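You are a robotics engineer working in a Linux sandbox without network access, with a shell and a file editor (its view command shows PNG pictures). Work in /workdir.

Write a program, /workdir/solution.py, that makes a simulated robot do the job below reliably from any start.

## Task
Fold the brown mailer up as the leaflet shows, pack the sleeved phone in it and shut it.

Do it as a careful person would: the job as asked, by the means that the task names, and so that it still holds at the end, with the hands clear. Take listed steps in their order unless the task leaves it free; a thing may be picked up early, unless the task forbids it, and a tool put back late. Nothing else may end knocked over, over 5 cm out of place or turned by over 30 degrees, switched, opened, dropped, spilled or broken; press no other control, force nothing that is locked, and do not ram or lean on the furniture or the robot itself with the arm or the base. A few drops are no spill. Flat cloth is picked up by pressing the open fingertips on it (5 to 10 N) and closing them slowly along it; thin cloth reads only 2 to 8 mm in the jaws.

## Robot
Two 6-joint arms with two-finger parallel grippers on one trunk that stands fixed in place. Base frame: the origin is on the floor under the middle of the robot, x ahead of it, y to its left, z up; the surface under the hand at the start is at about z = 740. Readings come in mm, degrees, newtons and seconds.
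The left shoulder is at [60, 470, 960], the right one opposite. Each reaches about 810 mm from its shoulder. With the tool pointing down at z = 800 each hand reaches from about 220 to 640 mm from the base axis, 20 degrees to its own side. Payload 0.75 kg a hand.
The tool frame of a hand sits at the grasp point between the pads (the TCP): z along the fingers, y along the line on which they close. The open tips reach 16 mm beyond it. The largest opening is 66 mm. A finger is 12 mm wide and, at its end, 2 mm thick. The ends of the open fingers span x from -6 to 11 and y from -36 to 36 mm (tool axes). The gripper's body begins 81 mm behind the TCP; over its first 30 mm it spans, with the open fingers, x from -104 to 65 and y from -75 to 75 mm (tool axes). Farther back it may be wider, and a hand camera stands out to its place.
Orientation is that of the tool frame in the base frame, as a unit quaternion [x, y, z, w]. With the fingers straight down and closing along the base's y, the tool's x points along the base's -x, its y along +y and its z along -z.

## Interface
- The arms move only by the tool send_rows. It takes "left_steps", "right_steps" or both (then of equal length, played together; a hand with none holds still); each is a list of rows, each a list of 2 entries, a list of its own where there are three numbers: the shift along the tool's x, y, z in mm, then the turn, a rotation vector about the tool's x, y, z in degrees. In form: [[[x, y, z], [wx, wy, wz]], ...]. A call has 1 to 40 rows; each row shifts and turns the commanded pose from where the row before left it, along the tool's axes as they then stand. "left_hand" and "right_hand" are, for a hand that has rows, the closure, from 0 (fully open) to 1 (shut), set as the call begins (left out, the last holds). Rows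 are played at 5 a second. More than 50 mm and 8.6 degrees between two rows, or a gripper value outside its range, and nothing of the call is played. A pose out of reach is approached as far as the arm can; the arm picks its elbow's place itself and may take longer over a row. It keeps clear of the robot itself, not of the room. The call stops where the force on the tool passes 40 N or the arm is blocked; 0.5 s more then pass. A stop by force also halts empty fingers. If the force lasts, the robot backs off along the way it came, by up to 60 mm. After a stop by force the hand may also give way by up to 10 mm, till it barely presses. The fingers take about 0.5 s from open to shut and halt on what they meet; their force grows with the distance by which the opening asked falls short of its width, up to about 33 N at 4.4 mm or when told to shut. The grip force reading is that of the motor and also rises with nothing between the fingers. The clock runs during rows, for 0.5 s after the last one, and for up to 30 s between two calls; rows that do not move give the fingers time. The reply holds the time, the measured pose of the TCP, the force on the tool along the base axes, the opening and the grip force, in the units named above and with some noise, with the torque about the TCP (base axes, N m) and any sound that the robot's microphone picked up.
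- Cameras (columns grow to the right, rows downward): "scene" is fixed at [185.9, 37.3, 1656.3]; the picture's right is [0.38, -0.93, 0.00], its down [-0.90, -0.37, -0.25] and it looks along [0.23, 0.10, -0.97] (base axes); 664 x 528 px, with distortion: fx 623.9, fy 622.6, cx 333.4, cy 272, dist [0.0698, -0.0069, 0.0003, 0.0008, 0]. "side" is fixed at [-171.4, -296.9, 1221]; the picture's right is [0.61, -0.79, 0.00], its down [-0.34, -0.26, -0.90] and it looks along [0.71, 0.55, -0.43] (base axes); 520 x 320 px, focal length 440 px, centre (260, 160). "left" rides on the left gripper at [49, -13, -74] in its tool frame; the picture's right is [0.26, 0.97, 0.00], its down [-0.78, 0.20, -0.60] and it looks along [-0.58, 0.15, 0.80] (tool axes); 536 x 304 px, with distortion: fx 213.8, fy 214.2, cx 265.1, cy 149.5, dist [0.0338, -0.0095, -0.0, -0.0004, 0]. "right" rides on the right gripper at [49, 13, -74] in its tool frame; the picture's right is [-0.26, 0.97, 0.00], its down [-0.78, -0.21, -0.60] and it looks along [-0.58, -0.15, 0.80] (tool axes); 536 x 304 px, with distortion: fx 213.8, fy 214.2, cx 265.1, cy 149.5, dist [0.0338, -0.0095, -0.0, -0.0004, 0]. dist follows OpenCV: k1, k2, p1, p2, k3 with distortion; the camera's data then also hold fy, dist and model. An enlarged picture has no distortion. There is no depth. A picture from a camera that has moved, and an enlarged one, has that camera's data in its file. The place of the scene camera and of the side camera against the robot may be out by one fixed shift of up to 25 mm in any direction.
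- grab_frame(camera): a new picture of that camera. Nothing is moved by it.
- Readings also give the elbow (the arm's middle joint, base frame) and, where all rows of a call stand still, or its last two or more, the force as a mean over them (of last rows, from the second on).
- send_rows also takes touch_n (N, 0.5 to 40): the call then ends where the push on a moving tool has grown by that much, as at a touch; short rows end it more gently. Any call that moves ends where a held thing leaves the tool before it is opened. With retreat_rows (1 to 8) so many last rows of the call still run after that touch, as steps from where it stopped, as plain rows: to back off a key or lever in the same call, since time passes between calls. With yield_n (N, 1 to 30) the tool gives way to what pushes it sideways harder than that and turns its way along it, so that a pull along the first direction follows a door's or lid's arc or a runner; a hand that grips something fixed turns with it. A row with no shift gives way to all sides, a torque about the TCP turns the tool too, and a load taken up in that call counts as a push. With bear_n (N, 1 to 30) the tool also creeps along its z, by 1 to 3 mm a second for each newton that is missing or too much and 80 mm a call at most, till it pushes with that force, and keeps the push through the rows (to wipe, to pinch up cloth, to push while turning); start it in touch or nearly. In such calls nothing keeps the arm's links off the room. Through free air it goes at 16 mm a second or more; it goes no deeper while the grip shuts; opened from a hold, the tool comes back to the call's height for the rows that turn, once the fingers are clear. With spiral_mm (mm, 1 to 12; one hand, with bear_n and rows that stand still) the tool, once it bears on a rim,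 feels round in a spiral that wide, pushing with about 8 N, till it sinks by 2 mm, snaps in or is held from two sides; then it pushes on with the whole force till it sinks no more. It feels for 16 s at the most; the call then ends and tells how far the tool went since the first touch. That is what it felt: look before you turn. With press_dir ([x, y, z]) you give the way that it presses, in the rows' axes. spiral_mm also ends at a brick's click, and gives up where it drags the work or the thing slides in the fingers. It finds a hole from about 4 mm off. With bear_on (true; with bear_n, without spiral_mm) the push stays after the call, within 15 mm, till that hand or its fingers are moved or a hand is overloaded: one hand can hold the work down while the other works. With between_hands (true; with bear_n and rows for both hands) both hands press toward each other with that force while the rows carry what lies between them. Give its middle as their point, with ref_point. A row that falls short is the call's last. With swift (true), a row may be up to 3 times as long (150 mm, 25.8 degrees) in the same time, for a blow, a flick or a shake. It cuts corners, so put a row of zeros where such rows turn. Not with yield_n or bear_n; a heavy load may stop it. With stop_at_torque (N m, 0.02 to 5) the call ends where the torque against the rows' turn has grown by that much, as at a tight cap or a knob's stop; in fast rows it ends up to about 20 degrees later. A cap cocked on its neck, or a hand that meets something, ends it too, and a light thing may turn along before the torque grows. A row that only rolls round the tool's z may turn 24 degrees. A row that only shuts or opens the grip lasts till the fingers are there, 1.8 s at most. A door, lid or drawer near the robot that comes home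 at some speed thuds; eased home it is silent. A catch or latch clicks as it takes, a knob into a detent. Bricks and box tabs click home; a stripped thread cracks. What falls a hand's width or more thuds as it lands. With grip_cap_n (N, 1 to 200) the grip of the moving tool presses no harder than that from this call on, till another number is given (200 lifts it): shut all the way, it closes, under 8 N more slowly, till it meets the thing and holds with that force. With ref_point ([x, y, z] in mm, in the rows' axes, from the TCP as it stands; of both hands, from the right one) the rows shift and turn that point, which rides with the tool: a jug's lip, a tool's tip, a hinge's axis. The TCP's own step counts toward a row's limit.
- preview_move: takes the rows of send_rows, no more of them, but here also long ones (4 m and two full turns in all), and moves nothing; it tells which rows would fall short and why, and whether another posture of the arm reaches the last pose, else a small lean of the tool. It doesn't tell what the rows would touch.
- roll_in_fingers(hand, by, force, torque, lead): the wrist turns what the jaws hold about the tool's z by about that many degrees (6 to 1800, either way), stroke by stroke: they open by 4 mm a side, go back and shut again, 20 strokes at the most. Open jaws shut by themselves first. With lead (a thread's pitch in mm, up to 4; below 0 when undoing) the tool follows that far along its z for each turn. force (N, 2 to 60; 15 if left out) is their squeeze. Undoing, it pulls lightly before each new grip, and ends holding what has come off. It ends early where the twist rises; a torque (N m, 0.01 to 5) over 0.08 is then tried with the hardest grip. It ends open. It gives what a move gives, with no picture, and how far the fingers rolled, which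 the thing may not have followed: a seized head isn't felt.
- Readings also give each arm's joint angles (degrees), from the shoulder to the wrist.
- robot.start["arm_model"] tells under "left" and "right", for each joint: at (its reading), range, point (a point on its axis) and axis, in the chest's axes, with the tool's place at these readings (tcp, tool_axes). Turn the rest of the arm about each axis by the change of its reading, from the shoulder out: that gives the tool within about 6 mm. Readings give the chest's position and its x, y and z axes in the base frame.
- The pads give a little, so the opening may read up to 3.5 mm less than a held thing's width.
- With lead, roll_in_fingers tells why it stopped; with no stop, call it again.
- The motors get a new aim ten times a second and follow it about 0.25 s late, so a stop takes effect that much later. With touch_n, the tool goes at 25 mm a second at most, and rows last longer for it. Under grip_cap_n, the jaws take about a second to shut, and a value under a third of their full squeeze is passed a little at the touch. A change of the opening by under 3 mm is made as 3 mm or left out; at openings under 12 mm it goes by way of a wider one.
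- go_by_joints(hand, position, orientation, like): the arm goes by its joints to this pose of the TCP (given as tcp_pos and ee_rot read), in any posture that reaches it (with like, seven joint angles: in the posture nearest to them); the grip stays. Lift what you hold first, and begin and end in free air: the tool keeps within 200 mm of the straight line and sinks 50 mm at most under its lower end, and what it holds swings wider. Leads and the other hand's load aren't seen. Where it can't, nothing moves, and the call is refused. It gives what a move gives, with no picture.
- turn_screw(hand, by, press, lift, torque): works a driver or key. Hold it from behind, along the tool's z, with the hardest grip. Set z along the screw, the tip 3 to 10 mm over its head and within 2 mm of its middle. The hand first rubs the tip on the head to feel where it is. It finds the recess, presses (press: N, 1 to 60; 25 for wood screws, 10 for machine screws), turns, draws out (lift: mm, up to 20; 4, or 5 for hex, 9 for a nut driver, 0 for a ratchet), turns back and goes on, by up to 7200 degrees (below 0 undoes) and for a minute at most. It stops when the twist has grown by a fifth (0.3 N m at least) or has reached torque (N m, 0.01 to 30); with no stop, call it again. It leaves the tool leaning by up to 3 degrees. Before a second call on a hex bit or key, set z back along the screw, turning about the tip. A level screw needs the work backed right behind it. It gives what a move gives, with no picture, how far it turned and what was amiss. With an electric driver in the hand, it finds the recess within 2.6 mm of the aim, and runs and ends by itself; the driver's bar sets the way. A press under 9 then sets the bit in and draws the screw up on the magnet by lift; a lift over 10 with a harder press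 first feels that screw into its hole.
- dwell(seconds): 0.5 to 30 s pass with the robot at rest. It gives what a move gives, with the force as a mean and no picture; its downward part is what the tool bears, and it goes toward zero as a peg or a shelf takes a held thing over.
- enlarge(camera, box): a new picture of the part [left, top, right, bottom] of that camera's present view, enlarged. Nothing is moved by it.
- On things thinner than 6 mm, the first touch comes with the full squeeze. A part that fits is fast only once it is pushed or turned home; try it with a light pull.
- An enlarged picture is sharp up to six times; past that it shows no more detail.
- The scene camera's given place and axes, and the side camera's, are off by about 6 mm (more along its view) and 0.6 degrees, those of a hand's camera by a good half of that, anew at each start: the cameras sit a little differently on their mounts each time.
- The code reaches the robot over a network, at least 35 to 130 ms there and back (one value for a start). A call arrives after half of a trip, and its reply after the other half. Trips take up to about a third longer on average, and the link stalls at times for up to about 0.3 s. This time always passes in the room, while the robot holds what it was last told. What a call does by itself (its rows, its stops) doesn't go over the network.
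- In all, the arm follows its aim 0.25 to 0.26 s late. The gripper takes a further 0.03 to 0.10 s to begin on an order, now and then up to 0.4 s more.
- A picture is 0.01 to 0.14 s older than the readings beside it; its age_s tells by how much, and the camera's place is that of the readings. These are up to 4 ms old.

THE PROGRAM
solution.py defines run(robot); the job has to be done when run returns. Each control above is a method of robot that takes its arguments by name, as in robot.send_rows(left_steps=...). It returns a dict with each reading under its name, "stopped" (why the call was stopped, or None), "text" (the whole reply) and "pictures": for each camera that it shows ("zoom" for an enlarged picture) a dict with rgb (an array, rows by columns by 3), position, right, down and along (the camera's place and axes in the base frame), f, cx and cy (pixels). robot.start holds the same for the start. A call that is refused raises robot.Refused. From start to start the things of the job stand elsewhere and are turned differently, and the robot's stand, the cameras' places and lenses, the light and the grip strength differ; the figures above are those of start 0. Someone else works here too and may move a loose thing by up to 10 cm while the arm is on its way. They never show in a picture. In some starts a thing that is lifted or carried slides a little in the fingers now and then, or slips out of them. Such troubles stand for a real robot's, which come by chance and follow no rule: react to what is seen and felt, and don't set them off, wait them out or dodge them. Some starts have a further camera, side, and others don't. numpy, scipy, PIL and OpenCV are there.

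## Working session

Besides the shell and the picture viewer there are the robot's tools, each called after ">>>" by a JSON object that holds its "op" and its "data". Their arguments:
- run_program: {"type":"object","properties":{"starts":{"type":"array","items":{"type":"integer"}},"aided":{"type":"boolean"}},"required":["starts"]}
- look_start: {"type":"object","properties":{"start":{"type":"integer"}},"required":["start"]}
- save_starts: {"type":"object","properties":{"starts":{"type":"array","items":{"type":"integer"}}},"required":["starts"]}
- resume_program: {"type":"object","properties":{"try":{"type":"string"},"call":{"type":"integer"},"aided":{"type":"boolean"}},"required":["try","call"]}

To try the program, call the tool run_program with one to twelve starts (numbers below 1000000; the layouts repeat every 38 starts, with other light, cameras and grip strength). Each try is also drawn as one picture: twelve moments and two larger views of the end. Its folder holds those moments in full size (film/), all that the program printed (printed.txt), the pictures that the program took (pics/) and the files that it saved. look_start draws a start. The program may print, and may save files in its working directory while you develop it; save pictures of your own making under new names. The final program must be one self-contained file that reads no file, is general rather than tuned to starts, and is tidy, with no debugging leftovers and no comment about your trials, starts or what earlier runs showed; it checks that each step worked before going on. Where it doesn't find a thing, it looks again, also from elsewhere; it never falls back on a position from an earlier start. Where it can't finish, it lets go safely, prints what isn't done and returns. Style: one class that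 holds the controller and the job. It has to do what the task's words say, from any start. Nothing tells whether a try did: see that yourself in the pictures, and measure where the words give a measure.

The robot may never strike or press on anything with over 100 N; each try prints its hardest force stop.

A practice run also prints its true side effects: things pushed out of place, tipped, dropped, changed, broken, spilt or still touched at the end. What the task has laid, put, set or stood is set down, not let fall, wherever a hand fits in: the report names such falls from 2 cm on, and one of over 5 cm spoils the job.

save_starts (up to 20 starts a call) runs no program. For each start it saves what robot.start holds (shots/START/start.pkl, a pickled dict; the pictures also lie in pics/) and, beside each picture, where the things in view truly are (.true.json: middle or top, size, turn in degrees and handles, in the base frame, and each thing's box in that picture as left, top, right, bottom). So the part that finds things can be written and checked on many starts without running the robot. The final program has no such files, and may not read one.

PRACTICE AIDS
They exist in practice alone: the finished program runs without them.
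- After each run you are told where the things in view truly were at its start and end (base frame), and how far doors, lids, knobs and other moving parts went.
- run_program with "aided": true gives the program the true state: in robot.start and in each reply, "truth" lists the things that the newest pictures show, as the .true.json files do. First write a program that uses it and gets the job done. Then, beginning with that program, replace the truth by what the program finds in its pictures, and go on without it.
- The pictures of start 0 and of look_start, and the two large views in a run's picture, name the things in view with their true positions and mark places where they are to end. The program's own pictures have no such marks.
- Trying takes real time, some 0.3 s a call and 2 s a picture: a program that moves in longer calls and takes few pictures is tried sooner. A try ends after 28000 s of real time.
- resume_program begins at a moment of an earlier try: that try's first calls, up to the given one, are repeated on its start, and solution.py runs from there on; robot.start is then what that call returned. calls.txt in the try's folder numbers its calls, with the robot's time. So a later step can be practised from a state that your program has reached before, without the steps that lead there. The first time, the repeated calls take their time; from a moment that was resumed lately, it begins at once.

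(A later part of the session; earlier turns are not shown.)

```bash
cd /workdir; cat src/c_motion.py; cat dev/dj.py
```

```text
class MailerJob:
    """The controller of both arms and the job that they do."""

    def __init__(self, robot):
        self.robot = robot
        self.reply = robot.start
        self.zero = {h: np.zeros(6) for h in HANDS}         # true joint angles minus their readings
        self.mount = dict(CAMERA_MOUNT)                     # each hand's camera in its tool frame
        self.command = {}                                   # the pose that each arm was last told
        self.goal = {}                                      # the joint angles that it is meant to have
        self.heading = {}                                   # the way that each joint last turned
        self.force = {}                                     # the force that each tool is meant to push with
        self.contact = {h: TIP for h in HANDS}              # the point of each tool that pushes
        self.gate = {h: None for h in HANDS}                # the way out for a hand that is at work
        for hand in HANDS:
            self.adopt(hand)
        self.surveys = []                                   # places of the blank, and the hands' shots of it
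        self.scene_frame = None                             # where the scene camera truly is
        self.overview = None                                # its newest view
        self.edge = self.far = None                         # where the table begins, and how far ahead it is free
        self.box = self.tray = self.phone = None            # where the things were last seen
        self.tray_place, self.tray_moved = None, False      # where the tray belongs
        self.angle = dict.fromkeys(PANELS, 0.)              # the angle of each panel's crease
        self.fixed = {'base'}                               # panels that can turn no more
        self.clicks = 0                                     # tabs that were heard to latch
        self.slips = 0                                      # vain tries to tip the present flap up

    # ------------------------------------------------------------ moving the arms

    def opening(self, hand):
        return self.reply[hand + '_opening']

    def read_pose(self, hand):
        return pose(self.reply[hand + '_tcp_pos'], Rotation.from_quat(self.reply[hand + '_ee_rot']).as_matrix())

    def joints(self, hand):
        """The true joint angles of an arm."""
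        return joints_for(hand, self.read_pose(hand)) + self.zero[hand]

    def where(self, hand):
        """The true pose of a tool."""
        return tool_pose(hand, self.joints(hand))

    def wanted(self, hand):
        """The pose that a tool is meant to have."""
        return tool_pose(hand, self.goal[hand])

    def holding(self, hand):
        """The command that a stop leaves behind: the one that holds the sagging arm where it is."""
        q = self.joints(hand)
        return tool_pose(hand, q - self.zero[hand] + overdrive(hand, q, 0, NO_FORCE, TIP))

    def adopt(self, hand):
        """Go on from the measured pose."""
        self.command[hand], self.goal[hand] = self.holding(hand), self.joints(hand)
        self.heading[hand], self.force[hand] = np.zeros(6), NO_FORCE

    def solve(self, hand, target):
        q = joints_for(hand, target)
        if leeway(q) < 0:
            raise Trouble(f'a joint of the {hand} arm would pass its range')
        return q

    def room(self, hand, poses):
        """How far some tool poses keep from the ends of the joints' ranges, the stand and the leaflet."""
        least = np.inf
        for target in poses:
            x, _, z = apply(target, GRIPPER).T
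            stand = np.maximum(x - STAND_FRONT, z - STAND_TOP).min()
            leaflet = (self.far.min() + LEAFLET_LEAN * (z - TABLE) - x).min()
            try:
                least = min(least, leeway(joints_for(hand, target)), stand / 2, leaflet / 2)
            except Trouble:
                return -99
        return least

    def commands(self, hand, path, forces=None):
        """The poses to command for a path of joint angles, pushing with the given forces (base axes)."""
        poses = []
        for q, force in zip(path, forces or [self.force[hand]] * len(path)):
            if abs(q - self.goal[hand]).max() > 60:
                raise Trouble(f'the {hand} wrist would flip')
            self.heading[hand] = np.clip(self.heading[hand] + (q - self.goal[hand]) / .04, -1, 1)
            self.goal[hand], self.force[hand] = q, np.asarray(force, float)
            extra = overdrive(hand, q, self.heading[hand], self.force[hand], self.contact[hand])
            poses.append(tool_pose(hand, q - self.zero[hand] + extra))
        return poses

    def take_rows(self, todo):
        """As many rows as one call takes toward some commanded poses, and the pose that each row leads to."""
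        rows, origin = {hand + '_steps': [] for hand in todo[0]}, []
        for index, poses in enumerate(todo):
            changes = [inv(self.command[hand]) @ poses[hand] for hand in poses]
            parts = max(math.ceil(max(norm(c[:3, 3]) / 49, norm(rotvec(c[:3, :3])) / 8.5, 1)) for c in changes)
            if len(origin) + parts > 40:
                break
            origin += [index] * parts
            for (hand, target), change in zip(poses.items(), changes):
                shift, turn = change[:3, 3] / parts, rotvec(change[:3, :3]) / parts
                rows[hand + '_steps'] += [[(rot(*turn * i).T @ shift).tolist(), turn.tolist()] for i in range(parts)]
                self.command[hand] = target
        return rows, origin

    def send(self, commands, loaded=False, **options):
        """Play equally long lists of commanded poses for one hand or both. Card that slides
        out of the jaws ends a call; unless the hand is loaded, the move then goes on."""
        todo = [dict(zip(commands, poses)) for poses in zip(*commands.values())]
        while todo:
            rows, origin = self.take_rows(todo)
            self.reply = self.robot.send_rows(**rows, **options)
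            self.clicks += str(self.reply.get('heard')).count('click')
            cause = self.reply['stopped'] or next((key for key in self.reply if 'out of reach' in key), None)
            if not cause:
                todo = todo[origin[-1] + 1:]
            elif 'left the tool' in cause and not loaded:
                row = re.search(r'row (\d+)', cause)
                done = origin[min(int(row[1]), len(origin)) - 1] if row else origin[-1]
                todo = [{**self.command, **poses} for poses in todo[done:]]
                self.command = {hand: self.holding(hand) for hand in HANDS}
            else:
                for hand in HANDS:
                    self.adopt(hand)
                raise Trouble(cause)

    def play(self, hand, path, forces=None, grip=None, **options):
        """Go through joint angles, one a row; `grip` sets the opening."""
        if grip is not None:
            options[hand + '_hand'] = 1 - grip / OPEN
        self.send({hand: self.commands(hand, path, forces)}, **options)

    def follow(self, hand, poses, forces=None, **options):
        """Go through tool poses and let the arm settle at the last."""
        path = [self.solve(hand, target) for target in poses]
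        self.play(hand, path + path[-1:], forces and forces + forces[-1:], **options)

    def glide(self, hand, target, mm=25, degrees=7, **options):
        """Go straight to a pose, by so much a row."""
        self.follow(hand, line(self.wanted(hand), target, mm, degrees), **options)

    def shift(self, hand, vector, mm=25, **options):
        self.glide(hand, pose(vector) @ self.wanted(hand), mm, **options)

    def back_off(self, hand, distance, mm, **options):
        """Draw a hand back along its fingers."""
        self.shift(hand, -distance * self.wanted(hand)[:3, 2], mm, **options)

    def stay(self, hand, rows=4, force=None, **options):
        """Keep the pose while the force changes or the fingers move."""
        before = self.force[hand]
        after = before if force is None else np.array(force, float)
        forces = [before + (after - before) * min(1, (i + 1) / 3) for i in range(rows)]
        self.play(hand, [self.goal[hand]] * rows, forces, **options)

    def bear(self, hand, force, rows=4, **options):
        """Push with a force from where the hand has come to rest."""
        self.goal[hand] = self.joints(hand)
        self.stay(hand, rows, force, **options)

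    def press(self, hand, target, force):
        """Set the fingertips down where a pose has them touch, and bear on that surface."""
        self.glide(hand, above(target, 6), 10)
        self.glide(hand, above(target, -2), 2)
        for _ in range(3):
            self.bear(hand, (0, 0, -force))
            if self.reply[hand + '_ft_force'][2] > force + 2:
                break

    def bend(self, hand, poses, forces, calls, **options):
        """Follow poses against a load, in several calls, and make up for the arm's give after each.
        Gives the shift that was needed for that."""
        extra = np.zeros(3)
        for part in np.array_split(np.arange(len(poses)), calls):
            self.follow(hand, [pose(extra) @ poses[i] for i in part], [forces[i] for i in part], **options)
            short = apply(poses[part[-1]], self.contact[hand]) - apply(self.where(hand), self.contact[hand])
            extra = np.clip(extra + .7 * short, -10, 10)
            self.dbg('bend', hand)
        return extra

    def creep(self, hand, target, mm, degrees, force, calls, **options):
        """Go straight to a pose with a steady push, making up for the arm's give."""
        way = line(self.wanted(hand), target, mm, degrees)
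        self.bend(hand, way, [force] * len(way), calls, **options)

    def swing(self, hand, target, **options):
        """Go to a pose by the joints, through free air."""
        start, end = self.goal[hand], self.solve(hand, target)
        count = max(1, math.ceil((abs(end - start) / (6, 6, 6, 10, 8, 12)).max()))
        path = [start + (end - start) * t for t in steps(0, count, 1) / count] + [end]
        self.play(hand, path, [NO_FORCE] * len(path), **options)

    def jump(self, hand, target):
        """Go to a pose by the robot's own joint move, which also sets the command anew."""
        q = self.solve(hand, target)
        command = tool_pose(hand, q - self.zero[hand])
        self.reply = self.robot.go_by_joints(
            hand=hand, position=command[:3, 3].tolist(),
            orientation=Rotation.from_matrix(command[:3, :3]).as_quat().tolist(),
            like=np.insert(q - self.zero[hand], 2, 0).tolist())
        self.adopt(hand)
        self.command[hand], self.goal[hand] = command, q

    def wait(self, seconds):
        self.reply = self.robot.dwell(seconds=seconds)

    def rest_pose(self, hand):
        """Out of the scene camera's way, with the hand's camera on the middle of the table."""
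        return facing(np.array([240., 300 * SIDE[hand], 950]), (365, 0, 780), 0)

    def set_gate(self, hand, out, up, target=None):
        """Put a hand's way out above a pose, or else its own, and to its own side."""
        self.gate[hand] = pose((0, out * SIDE[hand], up)) @ (self.wanted(hand) if target is None else target)

    def enter(self, hand, target, opening, out=120, up=80):
        """Come to a pose near the work from above and from the hand's own side."""
        self.set_gate(hand, out, up, target)
        self.swing(hand, self.gate[hand], grip=opening)
        self.glide(hand, target)
        if self.gate[OTHER[hand]] is None:
            self.check_still()

    def leave(self, hand, up=0):
        """Lift off the work, go out by the gate, and rest."""
        if up:
            self.stay(hand, 3, NO_FORCE)
            self.shift(hand, (0, 0, up), 12)
        if self.gate[hand] is not None:
            self.glide(hand, self.gate[hand])
            self.gate[hand] = None
        self.contact[hand] = TIP
        self.swing(hand, self.rest_pose(hand), grip=OPEN)
        self.jump(hand, self.rest_pose(hand))

    def withdraw(self):
        """Let go, draw both hands back along their fingers and rest them. A move that fails is passed over."""
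        moves = (lambda: self.bear(hand, NO_FORCE, grip=min(OPEN, self.opening(hand) + 12), grip_cap_n=FULL_SQUEEZE),
                 lambda: self.back_off(hand, 15, 8),
                 lambda: self.back_off(hand, 40, 8, grip=OPEN),
                 lambda: self.shift(hand, (0, 90 * SIDE[hand], 70)),
                 lambda: self.jump(hand, self.rest_pose(hand)))
        for hand in sorted(HANDS, key=lambda hand: -self.where(hand)[2, 3]):
            self.gate[hand], self.contact[hand] = None, TIP
            if norm(self.where(hand)[:3, 3] - self.rest_pose(hand)[:3, 3]) < 25:
                continue
            for move in moves:
                try:
                    move()
                except (Trouble, self.robot.Refused) as trouble:
                    print(f'drawing the {hand} hand back: {trouble}')
"""dev wrapper round the assembled job"""
import glob,json,pickle,numpy as np
src=''.join(open(f).read() for f in sorted(glob.glob('/workdir/src/[a-y]_*.py'))); open('/workdir/dev/job.py','w').write(src)
from job import *
np.set_printoptions(precision=1,suppress=True,linewidth=220)
NM={'front wall':'front','back wall':'back','lid':'lid','tuck flap':'tuck'}
for h in HANDS: NM.update({f'{h} {a}':f'{h} {b}' for a,b in {'outer wall':'outer','wall top':'top','inner wall':'inner','front ear':'front ear','back ear':'back ear','lid wing':'wing'}.items()})
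SH=lambda n:''.join(w[0].upper() if w in HANDS else w[0]+'e' if w in('front','back') and 'ear' in n else '' if w=='ear' else w for w in n.split())
def fit_truth(T):
    A=[];B=[]
    if 'brown mailer' not in T: return None
    A.append((0,0)); B.append(T['brown mailer']['centre'][:2]); y0=T['brown mailer']['yaw']
    for k,p in (('front wall',(0,-54)),('back wall',(0,54)),('left outer wall',(-93.2,0)),('right outer wall',(93.2,0))):
        if 'brown mailer '+k in T: A.append(p); B.append(T['brown mailer '+k]['pivot'][:2])
    A=np.c_[np.array(A,float),np.zeros(len(A))]; B=np.array(B)
    x=least_squares(lambda x:np.r_[(apply(on_table(*x),A)[:,:2]-B).ravel(),x[2]-y0],[*B[0],y0]).x
    return on_table(*x)
class Spy:
    def __init__(s,r): s.r=r; s.n=0
    def __getattr__(s,n):
        f=getattr(s.r,n)
        if not callable(f) or n=='Refused': return f
        def g(**k):
            s.n+=1; r=f(**k)
            if 'out of reach' in r.get('text',''): print('SHORT',[l[:300] for l in r['text'].split('\n') if 'reach' in l])
            if r.get('stopped'): print('STOP',r['stopped'][:70])
            if r.get("heard"): print("HEARD",r["heard"])
            return r
        return g
class Dev(MailerJob):
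    quiet=False; eps=1.2; tags=()
    def truth(s,*cams):
        T={}
        for c in cams:
            for t in s.robot.grab_frame(camera=c).get('truth',[]): T[t['name']]=t
        return T,{NM[k[13:]]:t['now'] for k,t in T.items() if k[13:] in NM}
    def dbg(s,tag,hand=None,cams=None):
        if s.quiet is True: return
        loud=s.quiet!=2 or tag in s.tags
        T,a=({},{}) if not loud else s.truth(*(cams or ([hand] if hand else ['scene']))); m=T.get('brown mailer',{}); o=''
        if hand:
            Mi=inv(s.box); w=s.reply[hand+'_opening']; c=s.contact[hand]; c=np.array([c[0],np.sign(c[1])*w/2,c[2]])
            o=f"pt {apply(Mi@s.where(hand),c)} err {apply(Mi@s.where(hand),TIP)-apply(Mi@s.wanted(hand),TIP)} w {w} g {s.reply[hand+'_gripper_force']} F {s.reply[hand+'_ft_force']@s.box[:3,:3]} oF {s.reply[OTHER[hand]+'_ft_force']@s.box[:3,:3]}"
        last=getattr(s,'_a',{}); (print if loud else s.trace)(tag,o,{SH(k):v for k,v in a.items() if abs(v-last.get(k,0))>s.eps},*([m['centre'],m['yaw'],m['tilt']] if m else [])); s._a={**last,**{k:v for k,v in a.items() if abs(v-last.get(k,0))>s.eps}}
    def trace(s,*a): print(s.robot.n,*a,file=open('trace.txt','a'))
    def __init__(s,robot): super().__init__(Spy(robot)); s.robot.n=0
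    def play(s,h,path,*a,**k):
        super().play(h,path,*a,**k)
        if not isinstance(s.robot.r,type): open('log.txt','a').write(' '.join(f'{v:.3f}' for v in np.r_[SIDE[h],s.goal[h],s.heading[h],s.force[h],s.joints(h)-s.goal[h],s.reply[h+'_ft_force'],getattr(s,'bias',{h:np.zeros(6)})[h]])+'\n')
    def note(s,*a):
        if a[0]=='STEP': s.trace(*a)
        if a[0]!='shot' or a[2]<.45: print(*[round(float(v),2) if isinstance(v,(float,np.floating)) else v for v in a])
    def take(s,n,r,k):
        v=super().take(n,r,k); s.__dict__.setdefault('T',{}).update({t['name']:t for t in r.get('truth',[])}); s.__dict__.setdefault('P',{})[n]=(r['pictures'][k],v.frame); return v
    def look(s,*creases):
        s.T={}; P=s.P={}; old=(s.box,dict(s.angle)); s.nlook=getattr(s,'nlook',0)+1
        try: super().look(*creases)
        finally:
            a={NM[k[13:]]:t['now'] for k,t in s.T.items() if k[13:] in NM}; b=fit_truth(s.T)
            if b is not None: b=getattr(s,'gauge',np.eye(4))@b
            pickle.dump(dict(pics=P,old=old,creases=creases,box=s.box if b is None else b,angle={**s.angle,**a},fresh=list(a),T=s.T),open(f'look{s.nlook:02}.pk','wb'))
            print(f'LOOK{s.nlook} {s.share:.2f}',s.box[:2,3].round(),round(yaw_of(s.box),1),'' if b is None else f'e{apply(inv(b),s.box[:3,3])[:2]} {wrap(yaw_of(s.box)-yaw_of(b)):.1f}',
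              ' '.join(f"{SH(k)} {v:.0f}"+(f'/{a[k]:.0f}' if k in a else '') for k,v in s.angle.items() if k in creases or abs(v-old[1][k])>3 or abs(v-a.get(k,v))>5))
    def check_still(s):
        try: super().check_still()
        finally:
            if s.still>10: print('still',s.still)
    def find_thing(s,name,so,k,h):
        s.T={}; f=super().find_thing(name,so,k,h); t=s.T.get('sleeved phone' if name=='phone' else 'blue parts tray')
        if t and h: print('  true',(f[:2,3]-apply(s.gauge,t['centre'])[:2]),round(wrap(2*(yaw_of(f)-t['yaw']))/2))
        return f
    def adjust(s,scene):
        super().adjust(scene); b=fit_truth(getattr(s,'T',{}))
        if b is not None: s.gauge=s.box@inv(b); print('GAUGE',s.box[:2,3]-b[:2,3],round(yaw_of(s.gauge),2))
    def dump(s,name='state',loud=True):
        pickle.dump({a:v for a,v in s.__dict__.items() if a not in('robot','reply','P','overview')}|{'ncall':s.robot.n+1},open(name+'.pkl','wb')); s.robot.dwell(seconds=.5); (print if loud else s.trace)('DUMP',name,s.robot.n)
    def load(s,run,name='state',call=0):
        s.__dict__.update(pickle.load(open(glob.glob(f'/workdir/runs/{run}*/{name}.pkl')[0],'rb')))
        s.robot.n=s.ncall; s.depth_=0; s.__dict__.pop('opening',0)
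        if np.ndim(s.far)==0: s.far=np.full(len(ACROSS),s.far)
        s.quiet=False; s.robot.start=pickle.load(open('/workdir/shots/0/start.pkl','rb'))
        s.robot.start['pictures']['scene']=json.load(open(glob.glob(f'/workdir/runs/{run}*/pics/000_scene.json')[0])) if 'scene0' not in s.__dict__ else s.scene0
        s.scene0=s.robot.start['pictures']['scene']; s.view('scene')
    def snap(s,hand,name,box=(150,60,390,240)):
        cv2.imwrite(name+'.png',s.robot.enlarge(camera=hand,box=list(box))['pictures']['zoom']['rgb'][...,::-1])
    def tipsnap(s,hand,point,half=16):
        pic=s.robot.start['pictures'][hand]; x,y,d=apply(inv(s.mount[hand]),point); m=np.array([pic['cx'],pic['cy']])+pic['f']*np.array([x,y])/d; h=pic['f']*half/d*np.array([1,.75])
        im=s.robot.enlarge(camera=hand,box=np.r_[m-h,m+h].astype(int).tolist())['pictures']['zoom']['rgb'][...,::-1]
        s.__dict__.setdefault('ims',[]).append(cv2.resize(im,(400,300),interpolation=cv2.INTER_AREA))
    def sheet(s,name='sheet',n=4):
        ims=s.ims+[s.ims[0]*0]*(-len(s.ims)%n); cv2.imwrite(name+'.png',np.vstack([np.hstack(ims[i:i+n]) for i in range(0,len(ims),n)])); s.ims=[]
    def attempt(s,what,done,step,*a):
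        was=done(); s.depth_=getattr(s,'depth_',0)+1; n=itertools.count()
        def noted(): s.note('STEP',what,next(n)); step()
        try: super().attempt(what,done,noted,*a)
        finally: s.depth_-=1
        if not was and not s.depth_: s.dump(what.replace(' ','_'),False)
    def stages(s,*names):
        try:
            for n in names: getattr(s,n)(); s.dump(n)
        except (Trouble,GiveUp,s.robot.Refused) as t: print('NOT DONE',t); s.dump('fail')
    ALL=('prepare','raise_walls','fold_ears','fold_sides','pack_phone','shut_lid','return_tray','inspect')
    def main(s,first='prepare',tags=()):
        import sys,time
        s.quiet=2; s.tags=tags; t=time.time(); sys.stdout=open('out.txt','w',buffering=1)
        try: s.stages(*s.ALL[s.ALL.index(first):])
        finally:
            sys.stdout=sys.__stdout__; L=open('out.txt').read().split('\n')
            print([l for l in L if l.startswith('NOT') or l.startswith('STEP') and l[-1]!='0'],round(time.time()-t))
```

```bash
cd /workdir/runs/131_start314; ls | head -80; grep -n "" out.txt | sed -n 20,70p | cut -c1-220; awk '$1>=720 && $1<=840' trace.txt | cut -c1-200
```

```text
calls.txt
fail.pkl
film
film.png
fold_ears.pkl
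fold_the_left_back_ear.pkl
fold_the_left_front_ear.pkl
fold_the_right_back_ear.pkl
fold_the_right_front_ear.pkl
l1.pkl
l10.pkl
l11.pkl
l12.pkl
l13.pkl
l14.pkl
l15.pkl
l16.pkl
l17.pkl
l18.pkl
l19.pkl
l2.pkl
l20.pkl
l21.pkl
l22.pkl
l23.pkl
l24.pkl
l25.pkl
l26.pkl
l27.pkl
l28.pkl
l29.pkl
l3.pkl
l30.pkl
l31.pkl
l32.pkl
l33.pkl
l34.pkl
l35.pkl
l36.pkl
l37.pkl
l38.pkl
l39.pkl
l4.pkl
l40.pkl
l41.pkl
l42.pkl
l43.pkl
l44.pkl
l45.pkl
l46.pkl
l47.pkl
l48.pkl
l49.pkl
l5.pkl
l50.pkl
l51.pkl
l52.pkl
l53.pkl
l6.pkl
l7.pkl
l8.pkl
l9.pkl
latch_the_right_side_wall.pkl
lay_the_blank_ready.pkl
lift_the_back_wall.pkl
lift_the_front_wall.pkl
lift_the_tuck_flap.pkl
log.txt
look01.pk
look02.pk
look03.pk
look04.pk
look05.pk
look06.pk
look07.pk
look08.pk
look09.pk
look10.pk
look11.pk
look12.pk
20:STEP lift the back wall 0
21:LOOK4 0.97 [349.   5.] 0.3  back 46
22:STEP raise the back wall 0
23:STEP move the mailer 0
24:LOOK5 0.92 [320.  70.] -90.2  front 85
25:LOOK6 0.97 [313.  71.] -87.8  back 91 Lbe -19 Rbe -19
26:STEP fold the right back ear 0
27:STEP move the mailer 0
28:LOOK7 0.98 [368.  17.] -90.1  
29:LOOK8 0.98 [371.  15.] -90.1  back 85 Rbe 85
30:STEP fold the right front ear 0
31:LOOK9 0.99 [374.  12.] -90.1  front 79 Rfe 86
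32:STEP fold the left back ear 0
33:LOOK10 0.98 [376.  12.] -90.3  Lbe 89
34:STEP fold the left front ear 0
35:LOOK11 0.99 [377.  14.] -90.2  Lfe 90
36:STEP latch the right side wall 0
37:STEP raise the right side wall 0
38:STEP lift the right side flap 0
39:STEP move the mailer 0
40:LOOK12 0.98 [345.  38.] -90.3  front 85
41:LOOK13 0.98 [345.  44.] -90.6  Router 2 Rtop -21 Rinner 32
42:LOOK14 0.97 [345.  45.] -90.6  Router 0 Rinner 12
43:LOOK15 0.97 [347.  40.] -90.8  Router 50 Rtop 54 Rinner 20
44:LOOK16 0.97 [347.  40.] -90.7  Router 50 Rinner 20
45:HEARD click, click
46:LOOK17 0.98 [348.  38.] -90.6  Router 90 Rtop 97 Rinner 69 Rbe 83
47:STEP press the right side wall home 0
48:LOOK18 0.99 [348.  38.] -90.7  
49:STEP latch the left side wall 0
50:STEP raise the left side wall 0
51:STEP lift the left side flap 0
52:STEP move the mailer 0
53:LOOK19 0.98 [350.   2.] -89.9  
54:LOOK20 0.98 [350.  -4.] -90.0  Louter -1 Ltop 10 Linner 2
55:LOOK21 0.97 [350.  -3.] -90.0  Louter -0 Linner 12
56:LOOK22 0.98 [350.  -2.] -89.8  Louter 52 Ltop 38 Linner 37
57:LOOK23 0.98 [350.  -2.] -89.8  Louter 52 Linner 20
58:LOOK24 0.97 [348. -11.] -88.7  Louter 43 Ltop 80 Linner 33
59:LOOK25 0.98 [348. -11.] -88.7  Louter 44 Linner 64
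60:latch the left side wall: once more
61:STEP latch the left side wall 1
62:STEP raise the left side wall 0
63:LOOK26 0.97 [349. -10.] -88.2  Louter 41 Ltop 68 Linner 39
64:LOOK27 0.97 [349. -10.] -88.2  Louter 41 Linner 55
65:STOP stopped in row 3 (left hand): the force on the tool passed its limit a
66:latch the left side wall: stopped in row 3 (left hand): the force on the tool passed its limit at 40 N (the readings are from after the stop); the commanded pose is now the measured one
67:LOOK28 0.92 [348. -30.] -87.1  Louter 101 Ltop 58 Linner 192
68:latch the left side wall: once more
69:STEP latch the left side wall 2
70:STEP move the mailer 0
722 LOOK 20
722 DUMP l20 722
725 LOOK 21
725 DUMP l21 725
737 bend pt [-207.1  -14.2    7.6] err [ 0.9 -0.3 -1.4] w 30.0 g 0.0 F [-2.5 -2.8  3.3] oF [ 1.6  0.4 16.4] {}
738 bend pt [-194.   -14.2    6.1] err [ 0.  -0.3 -1.3] w 30.0 g 0.0 F [-2.1 -3.6  3.1] oF [ 1.4 -0.8 16.9] {}
739 bend pt [-183.5  -15.     3.9] err [-0.7 -1.3 -1.8] w 30.2 g 0.6 F [-4.2 -3.5  2.6] oF [ 2.2 -0.1 17.3] {}
739 under pt [-183.5  -15.     3.9] err [-0.7 -1.3 -1.8] w 30.2 g 0.6 F [-4.2 -3.5  2.6] oF [ 2.2 -0.1 17.3] {}
740 bend pt [-145.   -14.8   58.4] err [ 1.  -0.8  0.3] w 30.2 g 0.6 F [-3.  -0.3 -3.2] oF [ 2.  -0.3 16.4] {}
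741 bend pt [-93.8 -15.9  77.4] err [ 2.6 -2.5 -0.7] w 30.2 g 0.0 F [-4.9 -2.9  2. ] oF [ 1.7  0.4 16.8] {}
742 bend pt [-69.  -14.5  66.8] err [ 0.5 -2.4 -0.4] w 29.6 g 0.1 F [-4.9 -4.5  5.7] oF [ 2.4  0.8 15.9] {}
743 bend pt [-62.5 -13.9  41.2] err [-0.1 -2.1 -3.7] w 29.6 g 0.1 F [-2.2 -2.6  4.7] oF [ 1.6  0.2 16.5] {}
744 there pt [-63.6 -13.7  42.1] err [-1.8 -1.9 -5.2] w 29.8 g 0.0 F [-1.7 -0.6 -1.9] oF [ 1.4  0.7 16.7] {}
745 bend pt [-78.7 -14.6  56.9] err [-0.2 -0.2 -3.2] w 29.2 g 0.1 F [1.7 2.7 8.6] oF [ 1.5 -0.2 16.1] {}
746 bend pt [-79.6 -14.3  57.4] err [ 0.1  1.4 -2.3] w 29.1 g 0.0 F [2.3 3.  8.6] oF [ 1.  -0.1 17.1] {}
747 borne pt [-78.9 -14.6  56.8] err [ 0.2  0.1 -1.3] w 27.3 g 0.1 F [ 1.8  6.2 25.1] oF [ 0.3  0.8 15.8] {}
748 held pt [-79.2 -15.1  56.6] err [-0.2 -0.2 -1.7] w 26.7 g 0.0 F [ 0.6  4.6 27.5] oF [ 0.7  1.2 16.5] {}
752 off pt [-135.3  -13.5  102.3] err [-0.6  0.4 -1.6] w 30.0 g 0.1 F [ 4.1  3.1 -3.8] oF [ 0.5 -0.2 17.1] {}
765 LOOK 22
765 DUMP l22 765
768 LOOK 23
768 DUMP l23 768
779 bend pt [-88.1  -8.6  58.2] err [-0.8 -0.5 -0.8] w 48.0 g 0.0 F [-4.9 -3.5  1. ] oF [-0.  -0.5 13.9] {}
780 bend pt [-75.5  -8.3  47.4] err [-3.1 -0.8 -1.9] w 47.8 g 0.1 F [-6.5 -3.1  6. ] oF [-0.4  0.4 14.5] {}
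781 bend pt [-63.7  -5.6  45.1] err [0.  1.8 5. ] w 48.2 g 0.8 F [-8.9 -4.9 15.6] oF [-0.9  0.4 14.6] {}
782 roll 205 pt [-63.9  -5.6  44.7] err [0.8 2.4 5.8] w 33.5 g 1.0 F [-7.7 -4.6 13.1] oF [ 0.3  0.6 14.7] {}
783 roll 218 pt [-61.9  -5.5  44.3] err [ 3.2  2.4 11.2] w 32.4 g 5.9 F [-9.9 -6.3 17.4] oF [-1.6  0.8 13.4] {}
784 roll 232 pt [-58.8  -5.2  43.6] err [ 5.6  2.8 19.8] w 32.5 g 6.3 F [-14.8 -11.5  25.7] oF [-1.2  2.1 13.1] {}
785 roll 245 pt [-56.4  -5.   41.6] err [11.3  3.  26.5] w 28.9 g 8.6 F [-11.9  -9.7  27.5] oF [-1.6  1.1 13.7] {}
786 leant pt [-70.7  -5.3  41.3] err [18.8  2.7 27.3] w 29.0 g 8.4 F [-3.6 -6.2 21.6] oF [-2.   0.1 14.8] {}
787 pinched pt [-70.8  -5.2  40.9] err [18.7  2.8 26.9] w 28.3 g 15.1 F [-1.6 -5.6 21.8] oF [-1.4  1.4 13.6] {}
788 rocked pt [-80.7  -4.7  32. ] err [ 8.6  3.3 16. ] w 11.4 g 8.7 F [5.6 1.7 1. ] oF [-1.2 -0.1 10. ] {}
789 back pt [-80.4  -4.5  31.2] err [ 9.5  3.5 16.2] w 11.2 g 16.7 F [-4.1 -3.5 15.2] oF [-2.4  0.9 13. ] {}
790 pulled pt [-80.1  -5.4  25.4] err [ 9.8  2.6 10.4] w 12.1 g 13.3 F [ 9.5  4.4 19.8] oF [-2.5  1.1 12.5] {}
791 pulled pt [-79.9  -7.4  21.3] err [10.   0.6  6.3] w 12.9 g 10.1 F [10.9  3.8 15.5] oF [-4.5  2.7 11.2] {}
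792 opened pt [-83.1 -10.4  11.8] err [-3.1 -3.  -9.5] w 25.9 g 0.0 F [-1.5 -0.7 -0.2] oF [-2.2  0.8 14.5] {}
799 pressed pt [-86.9  -5.   47.2] err [-0.8  0.1 -1.1] w 0.0 g 25.8 F [ 4.2  5.4 23.5] oF [-3.6  2.1 11.4] {}
801 seated pt [-86.1  -6.5  64.6] err [-0.  -1.5 -1.7] w 0.0 g 26.0 F [-1.4 -0.5 -4.7] oF [-2.1  0.7 13.9] {}
807 pressed pt [-86.9  16.2  47.8] err [-0.3  0.1 -0.5] w 0.0 g 25.8 F [ 4.3  2.6 24.5] oF [-3.9  1.7 11.8] {}
809 seated pt [-87.3  16.2  64.6] err [-0.7  0.1 -1.7] w 0.0 g 25.3 F [ 0.1 -0.9 -4.5] oF [-1.1 -0.2 13.6] {}
816 pressed pt [-86.5 -27.3  47. ] err [-0.8 -0.3 -0.3] w 0.0 g 26.3 F [ 5.2  2.3 26.1] oF [-3.   0.1 11. ] {}
818 seated pt [-85.3 -27.7  63.9] err [ 0.3 -0.6 -1.4] w 0.0 g 25.8 F [-0.9 -0.9 -3.7] oF [-0.6  0.  13.9] {}
829 LOOK 24
829 DUMP l24 829
832 LOOK 25
832 DUMP l25 832
832 STEP latch the left side wall 1
832 STEP raise the left side wall 0
```

```bash
cd /workdir; cat src/a_base.py | sed -n 1,140p
```

```text
"""Fold the brown mailer, pack the sleeved phone in it and shut it.

The job follows the leaflet: front and back walls up, ears in, side walls up and rolled over till their tabs
click, phone in, wings and tuck flap bent, lid shut. Each crease is bent past its angle and held there, since
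card springs back. After each step, a model of the mailer is fitted to new pictures; a step that has not worked
is done again.

Lengths are in mm, angles in degrees and forces in N. A pose is a 4 x 4 matrix. The mailer's frame has its
origin under the middle of the base panel, x along its length and y toward the lid.
"""
import itertools
import math
import re
from types import SimpleNamespace

import cv2
import numpy as np
from numpy.linalg import inv, norm
from scipy.optimize import least_squares
from scipy.spatial.transform import Rotation


# ---------------------------------------------------------------- geometry

TABLE = 740.


def sin(angle):
    return np.sin(np.radians(angle))


def cos(angle):
    return np.cos(np.radians(angle))


def atan2(y, x):
    return math.degrees(math.atan2(y, x))


def wrap(angle):
    return (angle + 180) % 360 - 180


def rot(x=0., y=0., z=0.):
    """Rotation matrix of a rotation vector."""
    angle = math.sqrt(x * x + y * y + z * z)
    if angle < 1e-9:
        return np.eye(3)
    k = np.array([[0, -z, y], [z, 0, -x], [-y, x, 0]]) / angle
    return np.eye(3) + sin(angle) * k + (1 - cos(angle)) * k @ k


def rotvec(matrix):
    return np.degrees(Rotation.from_matrix(matrix).as_rotvec())


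def pose(position=(0, 0, 0), turn=np.eye(3)):
    result = np.eye(4)
    result[:3, :3], result[:3, 3] = turn, position
    return result


def apply(frame, points):
    return np.asarray(points, float) @ frame[:3, :3].T + frame[:3, 3]


def above(frame, height):
    return pose((0, 0, height)) @ frame


def on_table(x, y, yaw):
    return pose((x, y, TABLE), rot(z=yaw))


def yaw_of(frame):
    return atan2(frame[1, 0], frame[0, 0])


def near(frame, other, mm, degrees):
    return norm(frame[:2, 3] - other[:2, 3]) <= mm and abs(wrap(yaw_of(frame) - yaw_of(other))) <= degrees


def steps(first, last, size):
    """Evenly spaced values after `first` up to `last`, at most `size` apart."""
    return np.linspace(first, last, max(1, math.ceil(abs(last - first) / size)) + 1)[1:]


def between(start, end, mm=8, degrees=3):
    """Poses on the table that lead evenly from one to another, both included."""
    shift, turn = end[:2, 3] - start[:2, 3], wrap(yaw_of(end) - yaw_of(start))
    count = math.ceil(max(1, norm(shift) / mm, abs(turn) / degrees))
    return [on_table(*(start[:2, 3] + shift * t), yaw_of(start) + turn * t) for t in np.linspace(0, 1, count + 1)]


# ---------------------------------------------------------------- the arms

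HANDS = ('left', 'right')
SIDE = {'left': 1, 'right': -1}
OTHER = {'left': 'right', 'right': 'left'}
SHOULDER = {hand: np.array([60, 470 * SIDE[hand], 960]) for hand in HANDS}
UPPER_ARM, ELBOW_OFFSET, FOREARM, WRIST_TO_TCP = 300, 59.55, 300, 199.7
JOINT_RANGE = np.array([[-175, 175], [-104, 71], [2, 178], [-175, 175], [11, 126], [-175, 175]])
JOINT_STIFFNESS = np.radians([150, 265, 240, 70, 82, 50])   # N m per degree
OPEN = 66.                                                  # the largest opening
FULL_SQUEEZE = 200                                          # the value that lifts the cap on the grip force
TIP = np.array([3.5, 0, 16])                                # the point between the ends of the fingers
NO_FORCE = np.zeros(3)
CAMERA_MOUNT = {'left': pose((48.7, -12.85, -73.7), rot(-31.14, -23.96, 72.43)),
                'right': pose((48.7, 12.85, -73.7), rot(-25.67, -33.37, 100.79))}
# Outer corners of the gripper's rail and cameras, in the tool frame.
GRIPPER = np.array([(x, side * y, z) for side in (-1, 1) for x, y, z in (
    (-35, 75, -81), (25, 75, -81), (-104, 23, -89), (65, 25, -74), (22, 45, -64), (30, 30, -200))])
STAND_FRONT, STAND_TOP = 182, 845                           # the room that the robot's stand takes
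LANE = 130                                                  # both arms can work on the mailer so far to the left
ACROSS = np.arange(-400, 600, 2)                            # places across the table, from right to left
LEAFLET_LEAN = .5                                           # it leans back by at least so many mm for each mm up
# Azimuth, dip and roll of the left hand when it photographs the blank; the right hand mirrors them.
SURVEY = ((40, 80, 0), (50, 80, -70), (10, 65, 0), (60, 55, -50), (105, 55, -30), (90, 55, 40), (60, 60, 100))


class Trouble(Exception):
    """A step was stopped or cannot be made."""


class GiveUp(Exception):
    """A step has failed too often."""


def links(hand, q):
    """Frames of the six joints and of the tool, for joint angles q."""
    s = SIDE[hand]
    frames = [pose(SHOULDER[hand], rot(z=-s * q[0]))]
    for shift, turn in (((0, 0, 0), rot(y=q[1])), ((ELBOW_OFFSET, 0, UPPER_ARM), rot(y=q[2] - 90)),
                        ((FOREARM - 100, 0, 0), rot(x=-s * q[3])), ((100, 0, 0), rot(y=q[4])),
                        ((100, 0, 0), rot(x=-s * q[5])), ((WRIST_TO_TCP - 100, 0, 0), rot(y=90))):
        frames.append(frames[-1] @ pose(shift, turn))
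    return frames


def tool_pose(hand, q):
```

```bash
cd /workdir; sed -n 140,294p src/a_base.py; cat dev/rolls.py
```

```text
def tool_pose(hand, q):
    return links(hand, q)[-1]


def joints_for(hand, target):
    """Joint angles for a tool pose, with the wrist bent downward."""
    s, upper = SIDE[hand], math.hypot(ELBOW_OFFSET, UPPER_ARM)
    wrist = target[:3, 3] - WRIST_TO_TCP * target[:3, 2] - SHOULDER[hand]
    out, far = math.hypot(*wrist[:2]), norm(wrist)
    spread = (upper ** 2 + far ** 2 - FOREARM ** 2) / (2 * upper * far)
    if spread > 1:
        raise Trouble(f'the {hand} hand cannot reach so far')
    up = atan2(wrist[2], out) + math.degrees(math.acos(spread))
    q1 = -s * atan2(wrist[1], wrist[0])
    q2 = 90 - up - atan2(ELBOW_OFFSET, UPPER_ARM)
    q3 = 90 - q2 - atan2(wrist[2] - upper * sin(up), out - upper * cos(up))
    r = (rot(z=-s * q1) @ rot(y=q2 + q3 - 90)).T @ target[:3, :3] @ rot(y=-90)
    q5 = math.degrees(math.acos(np.clip(r[0, 0], -1, 1)))
    return np.array([q1, q2, q3, -s * atan2(r[1, 0], -r[2, 0]), q5, -s * atan2(r[0, 1], r[0, 2])])


def leeway(q):
    """Distance of the nearest joint from the end of its range."""
    return min((q - JOINT_RANGE[:, 0]).min(), (JOINT_RANGE[:, 1] - q).min())


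def overdrive(hand, q, heading, force, point):
    """How far to command each joint beyond q: to beat its sag, to beat its friction in the way that it is
    heading (-1 to 1), and to push with a force at a point of the tool."""
    frames, s = links(hand, q), SIDE[hand]
    elbow, wrist = (math.hypot(*(frames[i][:2, 3] - frames[0][:2, 3])) / 1000 for i in (2, 4))
    sag = np.array([0, .21 + .25 * elbow + 2.3 * wrist, .21 + .37 * (wrist - elbow), 0, .02, 0])
    friction = np.array([.15, .61 + 1.84 * elbow + .2 * wrist, .41, .14, .17, .17])
    contact = apply(frames[-1], point)
    torque = [sign * np.cross(frame[:3, axis], contact - frame[:3, 3]) @ force / 1000
              for frame, axis, sign in zip(frames, (2, 1, 1, 0, 1, 0), (-s, 1, 1, -s, 1, -s))]
    return heading * friction - sag + torque / JOINT_STIFFNESS


def aim(azimuth, dip, roll=0.):
    """Tool axes with the fingers along an azimuth, dipped below level; at roll 0 the jaws are level."""
    return rot(z=azimuth) @ rot(y=dip - 90) @ np.diag([-1., 1, -1]) @ rot(z=roll)


def upright(hand, position, heading, lean):
    """Tool axes with the fingers down, leant so that they point away from the shoulder."""
    away = np.asarray(position[:2]) - SHOULDER[hand][:2]
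    away = away * lean / norm(away)
    return rot(away[1], -away[0]) @ aim(heading, 90)


def leaning(x, y, heading):
    """Tool axes with the fingers down and the wrist leant toward x and y by so many degrees."""
    return rot(-y, x) @ aim(heading, 90)


def place(position, axes, point=TIP):
    """Tool pose that brings a point of the tool to a position."""
    return pose(np.asarray(position, float) - axes @ point, axes)


def facing(position, target, roll):
    """Tool pose that has a target in the half of its camera's picture that the fingers leave free."""
    x, y, z = np.asarray(target) - position
    return place(position, aim(atan2(y, x), atan2(-z, math.hypot(x, y)), roll) @ rot(y=18))


def fingertip(finger, opening):
    """The end of the pad of one finger (+1 or -1 along the tool's y)."""
    return TIP + (0, finger * opening / 2, 0)


def touching(frame, spot, axes, finger=0, opening=0):
    """Tool pose that has one finger, or else the shut fingers, touch a panel's outer face at a spot."""
    halves = (0, finger) if finger else (-1, 1)
    corners = np.array([(x, half * thick, z) for xs, thick, z in (((-6, 6), 2, 0), ((-13.5, 9), 11, -22))
                        for x in xs for half in halves])
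    depth = (corners @ axes.T @ frame[:3, 2]).max()
    return place(apply(frame, spot) - depth * frame[:3, 2], axes, fingertip(finger, opening))


def line(start, end, mm, degrees):
    """Tool poses that take the fingertips straight from one pose to another."""
    turn = rotvec(end[:3, :3] @ start[:3, :3].T)
    first, last = apply(start, TIP), apply(end, TIP)
    count = max(1, math.ceil(norm(last - first) / mm - 1e-6), math.ceil(norm(turn) / degrees - 1e-6))
    return [place(first + (last - first) * t, rot(*turn * t) @ start[:3, :3]) for t in steps(0, count, 1) / count]


# ---------------------------------------------------------------- the mailer

CARD = 2.8                                                  # thickness of the card
MID = CARD / 2
HALF_LENGTH, HALF_WIDTH = 93.2, 54                          # of the base panel
WALL, TOP, INNER, LID, TUCK = 45, 6.9, 42.2, 104.5, 39      # widths of the panels, from crease to crease
INNER_CREASE = HALF_LENGTH + WALL + TOP                     # places of creases on the flat blank
LID_CREASE = HALF_WIDTH + WALL
TUCK_CREASE = LID_CREASE + LID
RIM = 47.6                                                  # height of a latched side wall
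LID_CAUGHT = 66                                             # from this angle on, the front wall bars the tuck flap
BLANK_MIDDLE = np.array([0, 43, 0])
END = {'left': -1, 'right': 1}                              # the end of the mailer's x that each hand works on
SIDE_FLAP = {hand: [f'{hand} {part}' for part in ('outer', 'top', 'inner')] for hand in HANDS}
PRY_EFFORTS = ((20, 10.5), (25, 9.5), (17, 9))              # weight and squeeze to tip a flap up, taken in turn


def die_cut():
    """For each panel: its parent, a point on its crease, the crease's axis and its outline on the flat blank."""
    def both_ends(half):
        return half + [(-x, y) for x, y in half[::-1] if x]

    def both_sides(half):
        return half + [(x, -y) for x, y in half[::-1]]

    front = [(0, -88.3), (5.4, -89.7), (9.4, -93.6), (10.8, -99), (90, -99), (90, -54)]
    tuck = [(77.2, 203.5), (77.2, 220.5), (75.5, 229), (70.8, 236), (63.6, 240.8), (55.2, 242.5)]
    ear = [(90, 56.4), (135.5, 56.6), (139.2, 60.6), (139.2, 81), (114.3, 95.2), (90, 96.8)]
    inner = [(145.1, 51.2), (187.3, 48.3), (187.3, 38.5), (190.1, 36.7), (190.1, 19.5), (187.3, 17.7)]
    wing = [(82, 101.3), (87.7, 102.4), (93.7, 106), (99.6, 112.3), (105.6, 121), (111.5, 132.3),
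            (117.5, 145.8), (117.5, 184.5), (82, 196.8)]
    panels = {'base': (None, None, None, both_ends([(93.2, -54), (93.2, 54)])),
              'front': ('base', (0, -HALF_WIDTH), (-1, 0), both_ends(front)),
              'back': ('base', (0, HALF_WIDTH), (1, 0), both_ends([(90, 54), (90, 99)])),
              'lid': ('back', (0, LID_CREASE), (1, 0), both_ends([(82, 99), (82, 203.5)])),
              'tuck': ('lid', (0, TUCK_CREASE), (1, 0), both_ends(tuck))}
    for hand, s in END.items():
        for name, parent, crease, outline in (
                ('outer', 'base', HALF_LENGTH, both_sides([(93.2, 54), (98.5, 55.3), (138.2, 55.3)])),
                ('top', f'{hand} outer', HALF_LENGTH + WALL, both_sides([(138.2, 51.2), (145.1, 51.2)])),
                ('inner', f'{hand} top', INNER_CREASE, both_sides(inner)),
                ('front ear', 'front', 90, [(x, -y) for x, y in ear]),
                ('back ear', 'back', 90, ear),
                ('wing', 'lid', 82, wing)):
            panels[f'{hand} {name}'] = (parent, (s * crease, 0), (0, -s), [(s * x, y) for x, y in outline])
    return panels


PANELS = die_cut()


def panel_frames(box, angles):
    """Frames that carry each panel from the flat blank to its place, for the mailer's pose and its creases' angles."""
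    frames = {'base': box}
    for name, (parent, crease, axis, _) in PANELS.items():
        if parent:
            turn = rot(axis[0] * angles.get(name, 0), axis[1] * angles.get(name, 0))
            pivot = np.array([*crease, MID])
            frames[name] = frames[parent] @ pose(pivot - turn @ pivot, turn)
    return frames


def span(lengths, angles):
    """End of a chain of panels, as inward distance from its first crease and height."""
    slopes = np.cumsum(angles)
    return np.array([-np.dot(lengths, cos(slopes)), MID + np.dot(lengths, sin(slopes))])
import sys,pickle,glob,numpy as np
from scipy.spatial.transform import Rotation as Ro
for d in sorted(sum([glob.glob('/workdir/runs/'+a+'*') for a in sys.argv[1:]],[])):
    try: f=open(d+'/rec.pk','rb')
    except: continue
    pickle.load(f); C=[]
    try:
        while 1:
            n,k,r=pickle.load(f); r.pop('pictures',0); C.append((n,k,r))
    except EOFError: pass
    for i,(n,k,r) in enumerate(C):
        for h in('left','right'):
            if abs(k.get(h+'_hand',9)-(1-48/66))<1e-6:
                S=[c for c in C[i:i+16] if h+'_steps' in c[1]][3:12]
                def tip(r):
                    R=Ro.from_quat(r[h+'_ee_rot']).as_matrix(); return max((np.array(r[h+'_tcp_pos'])+R@[3.5,s*r[h+'_opening']/2,16] for s in(1,-1)),key=lambda p:p[1]*(1 if h=='right' else -1))
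                z0=tip(S[0][2]); sg=1 if h=='right' else -1
                print(d[-12:],i,h[0],' | '.join(f"{sg*(tip(c[2])-z0)[1]:3.0f},{(tip(c[2])-z0)[2]:3.0f} F{c[2][h+'_ft_force'][2]:3.0f}" for c in S[1:8]),'w',S[-1][2][h+'_opening'])
```

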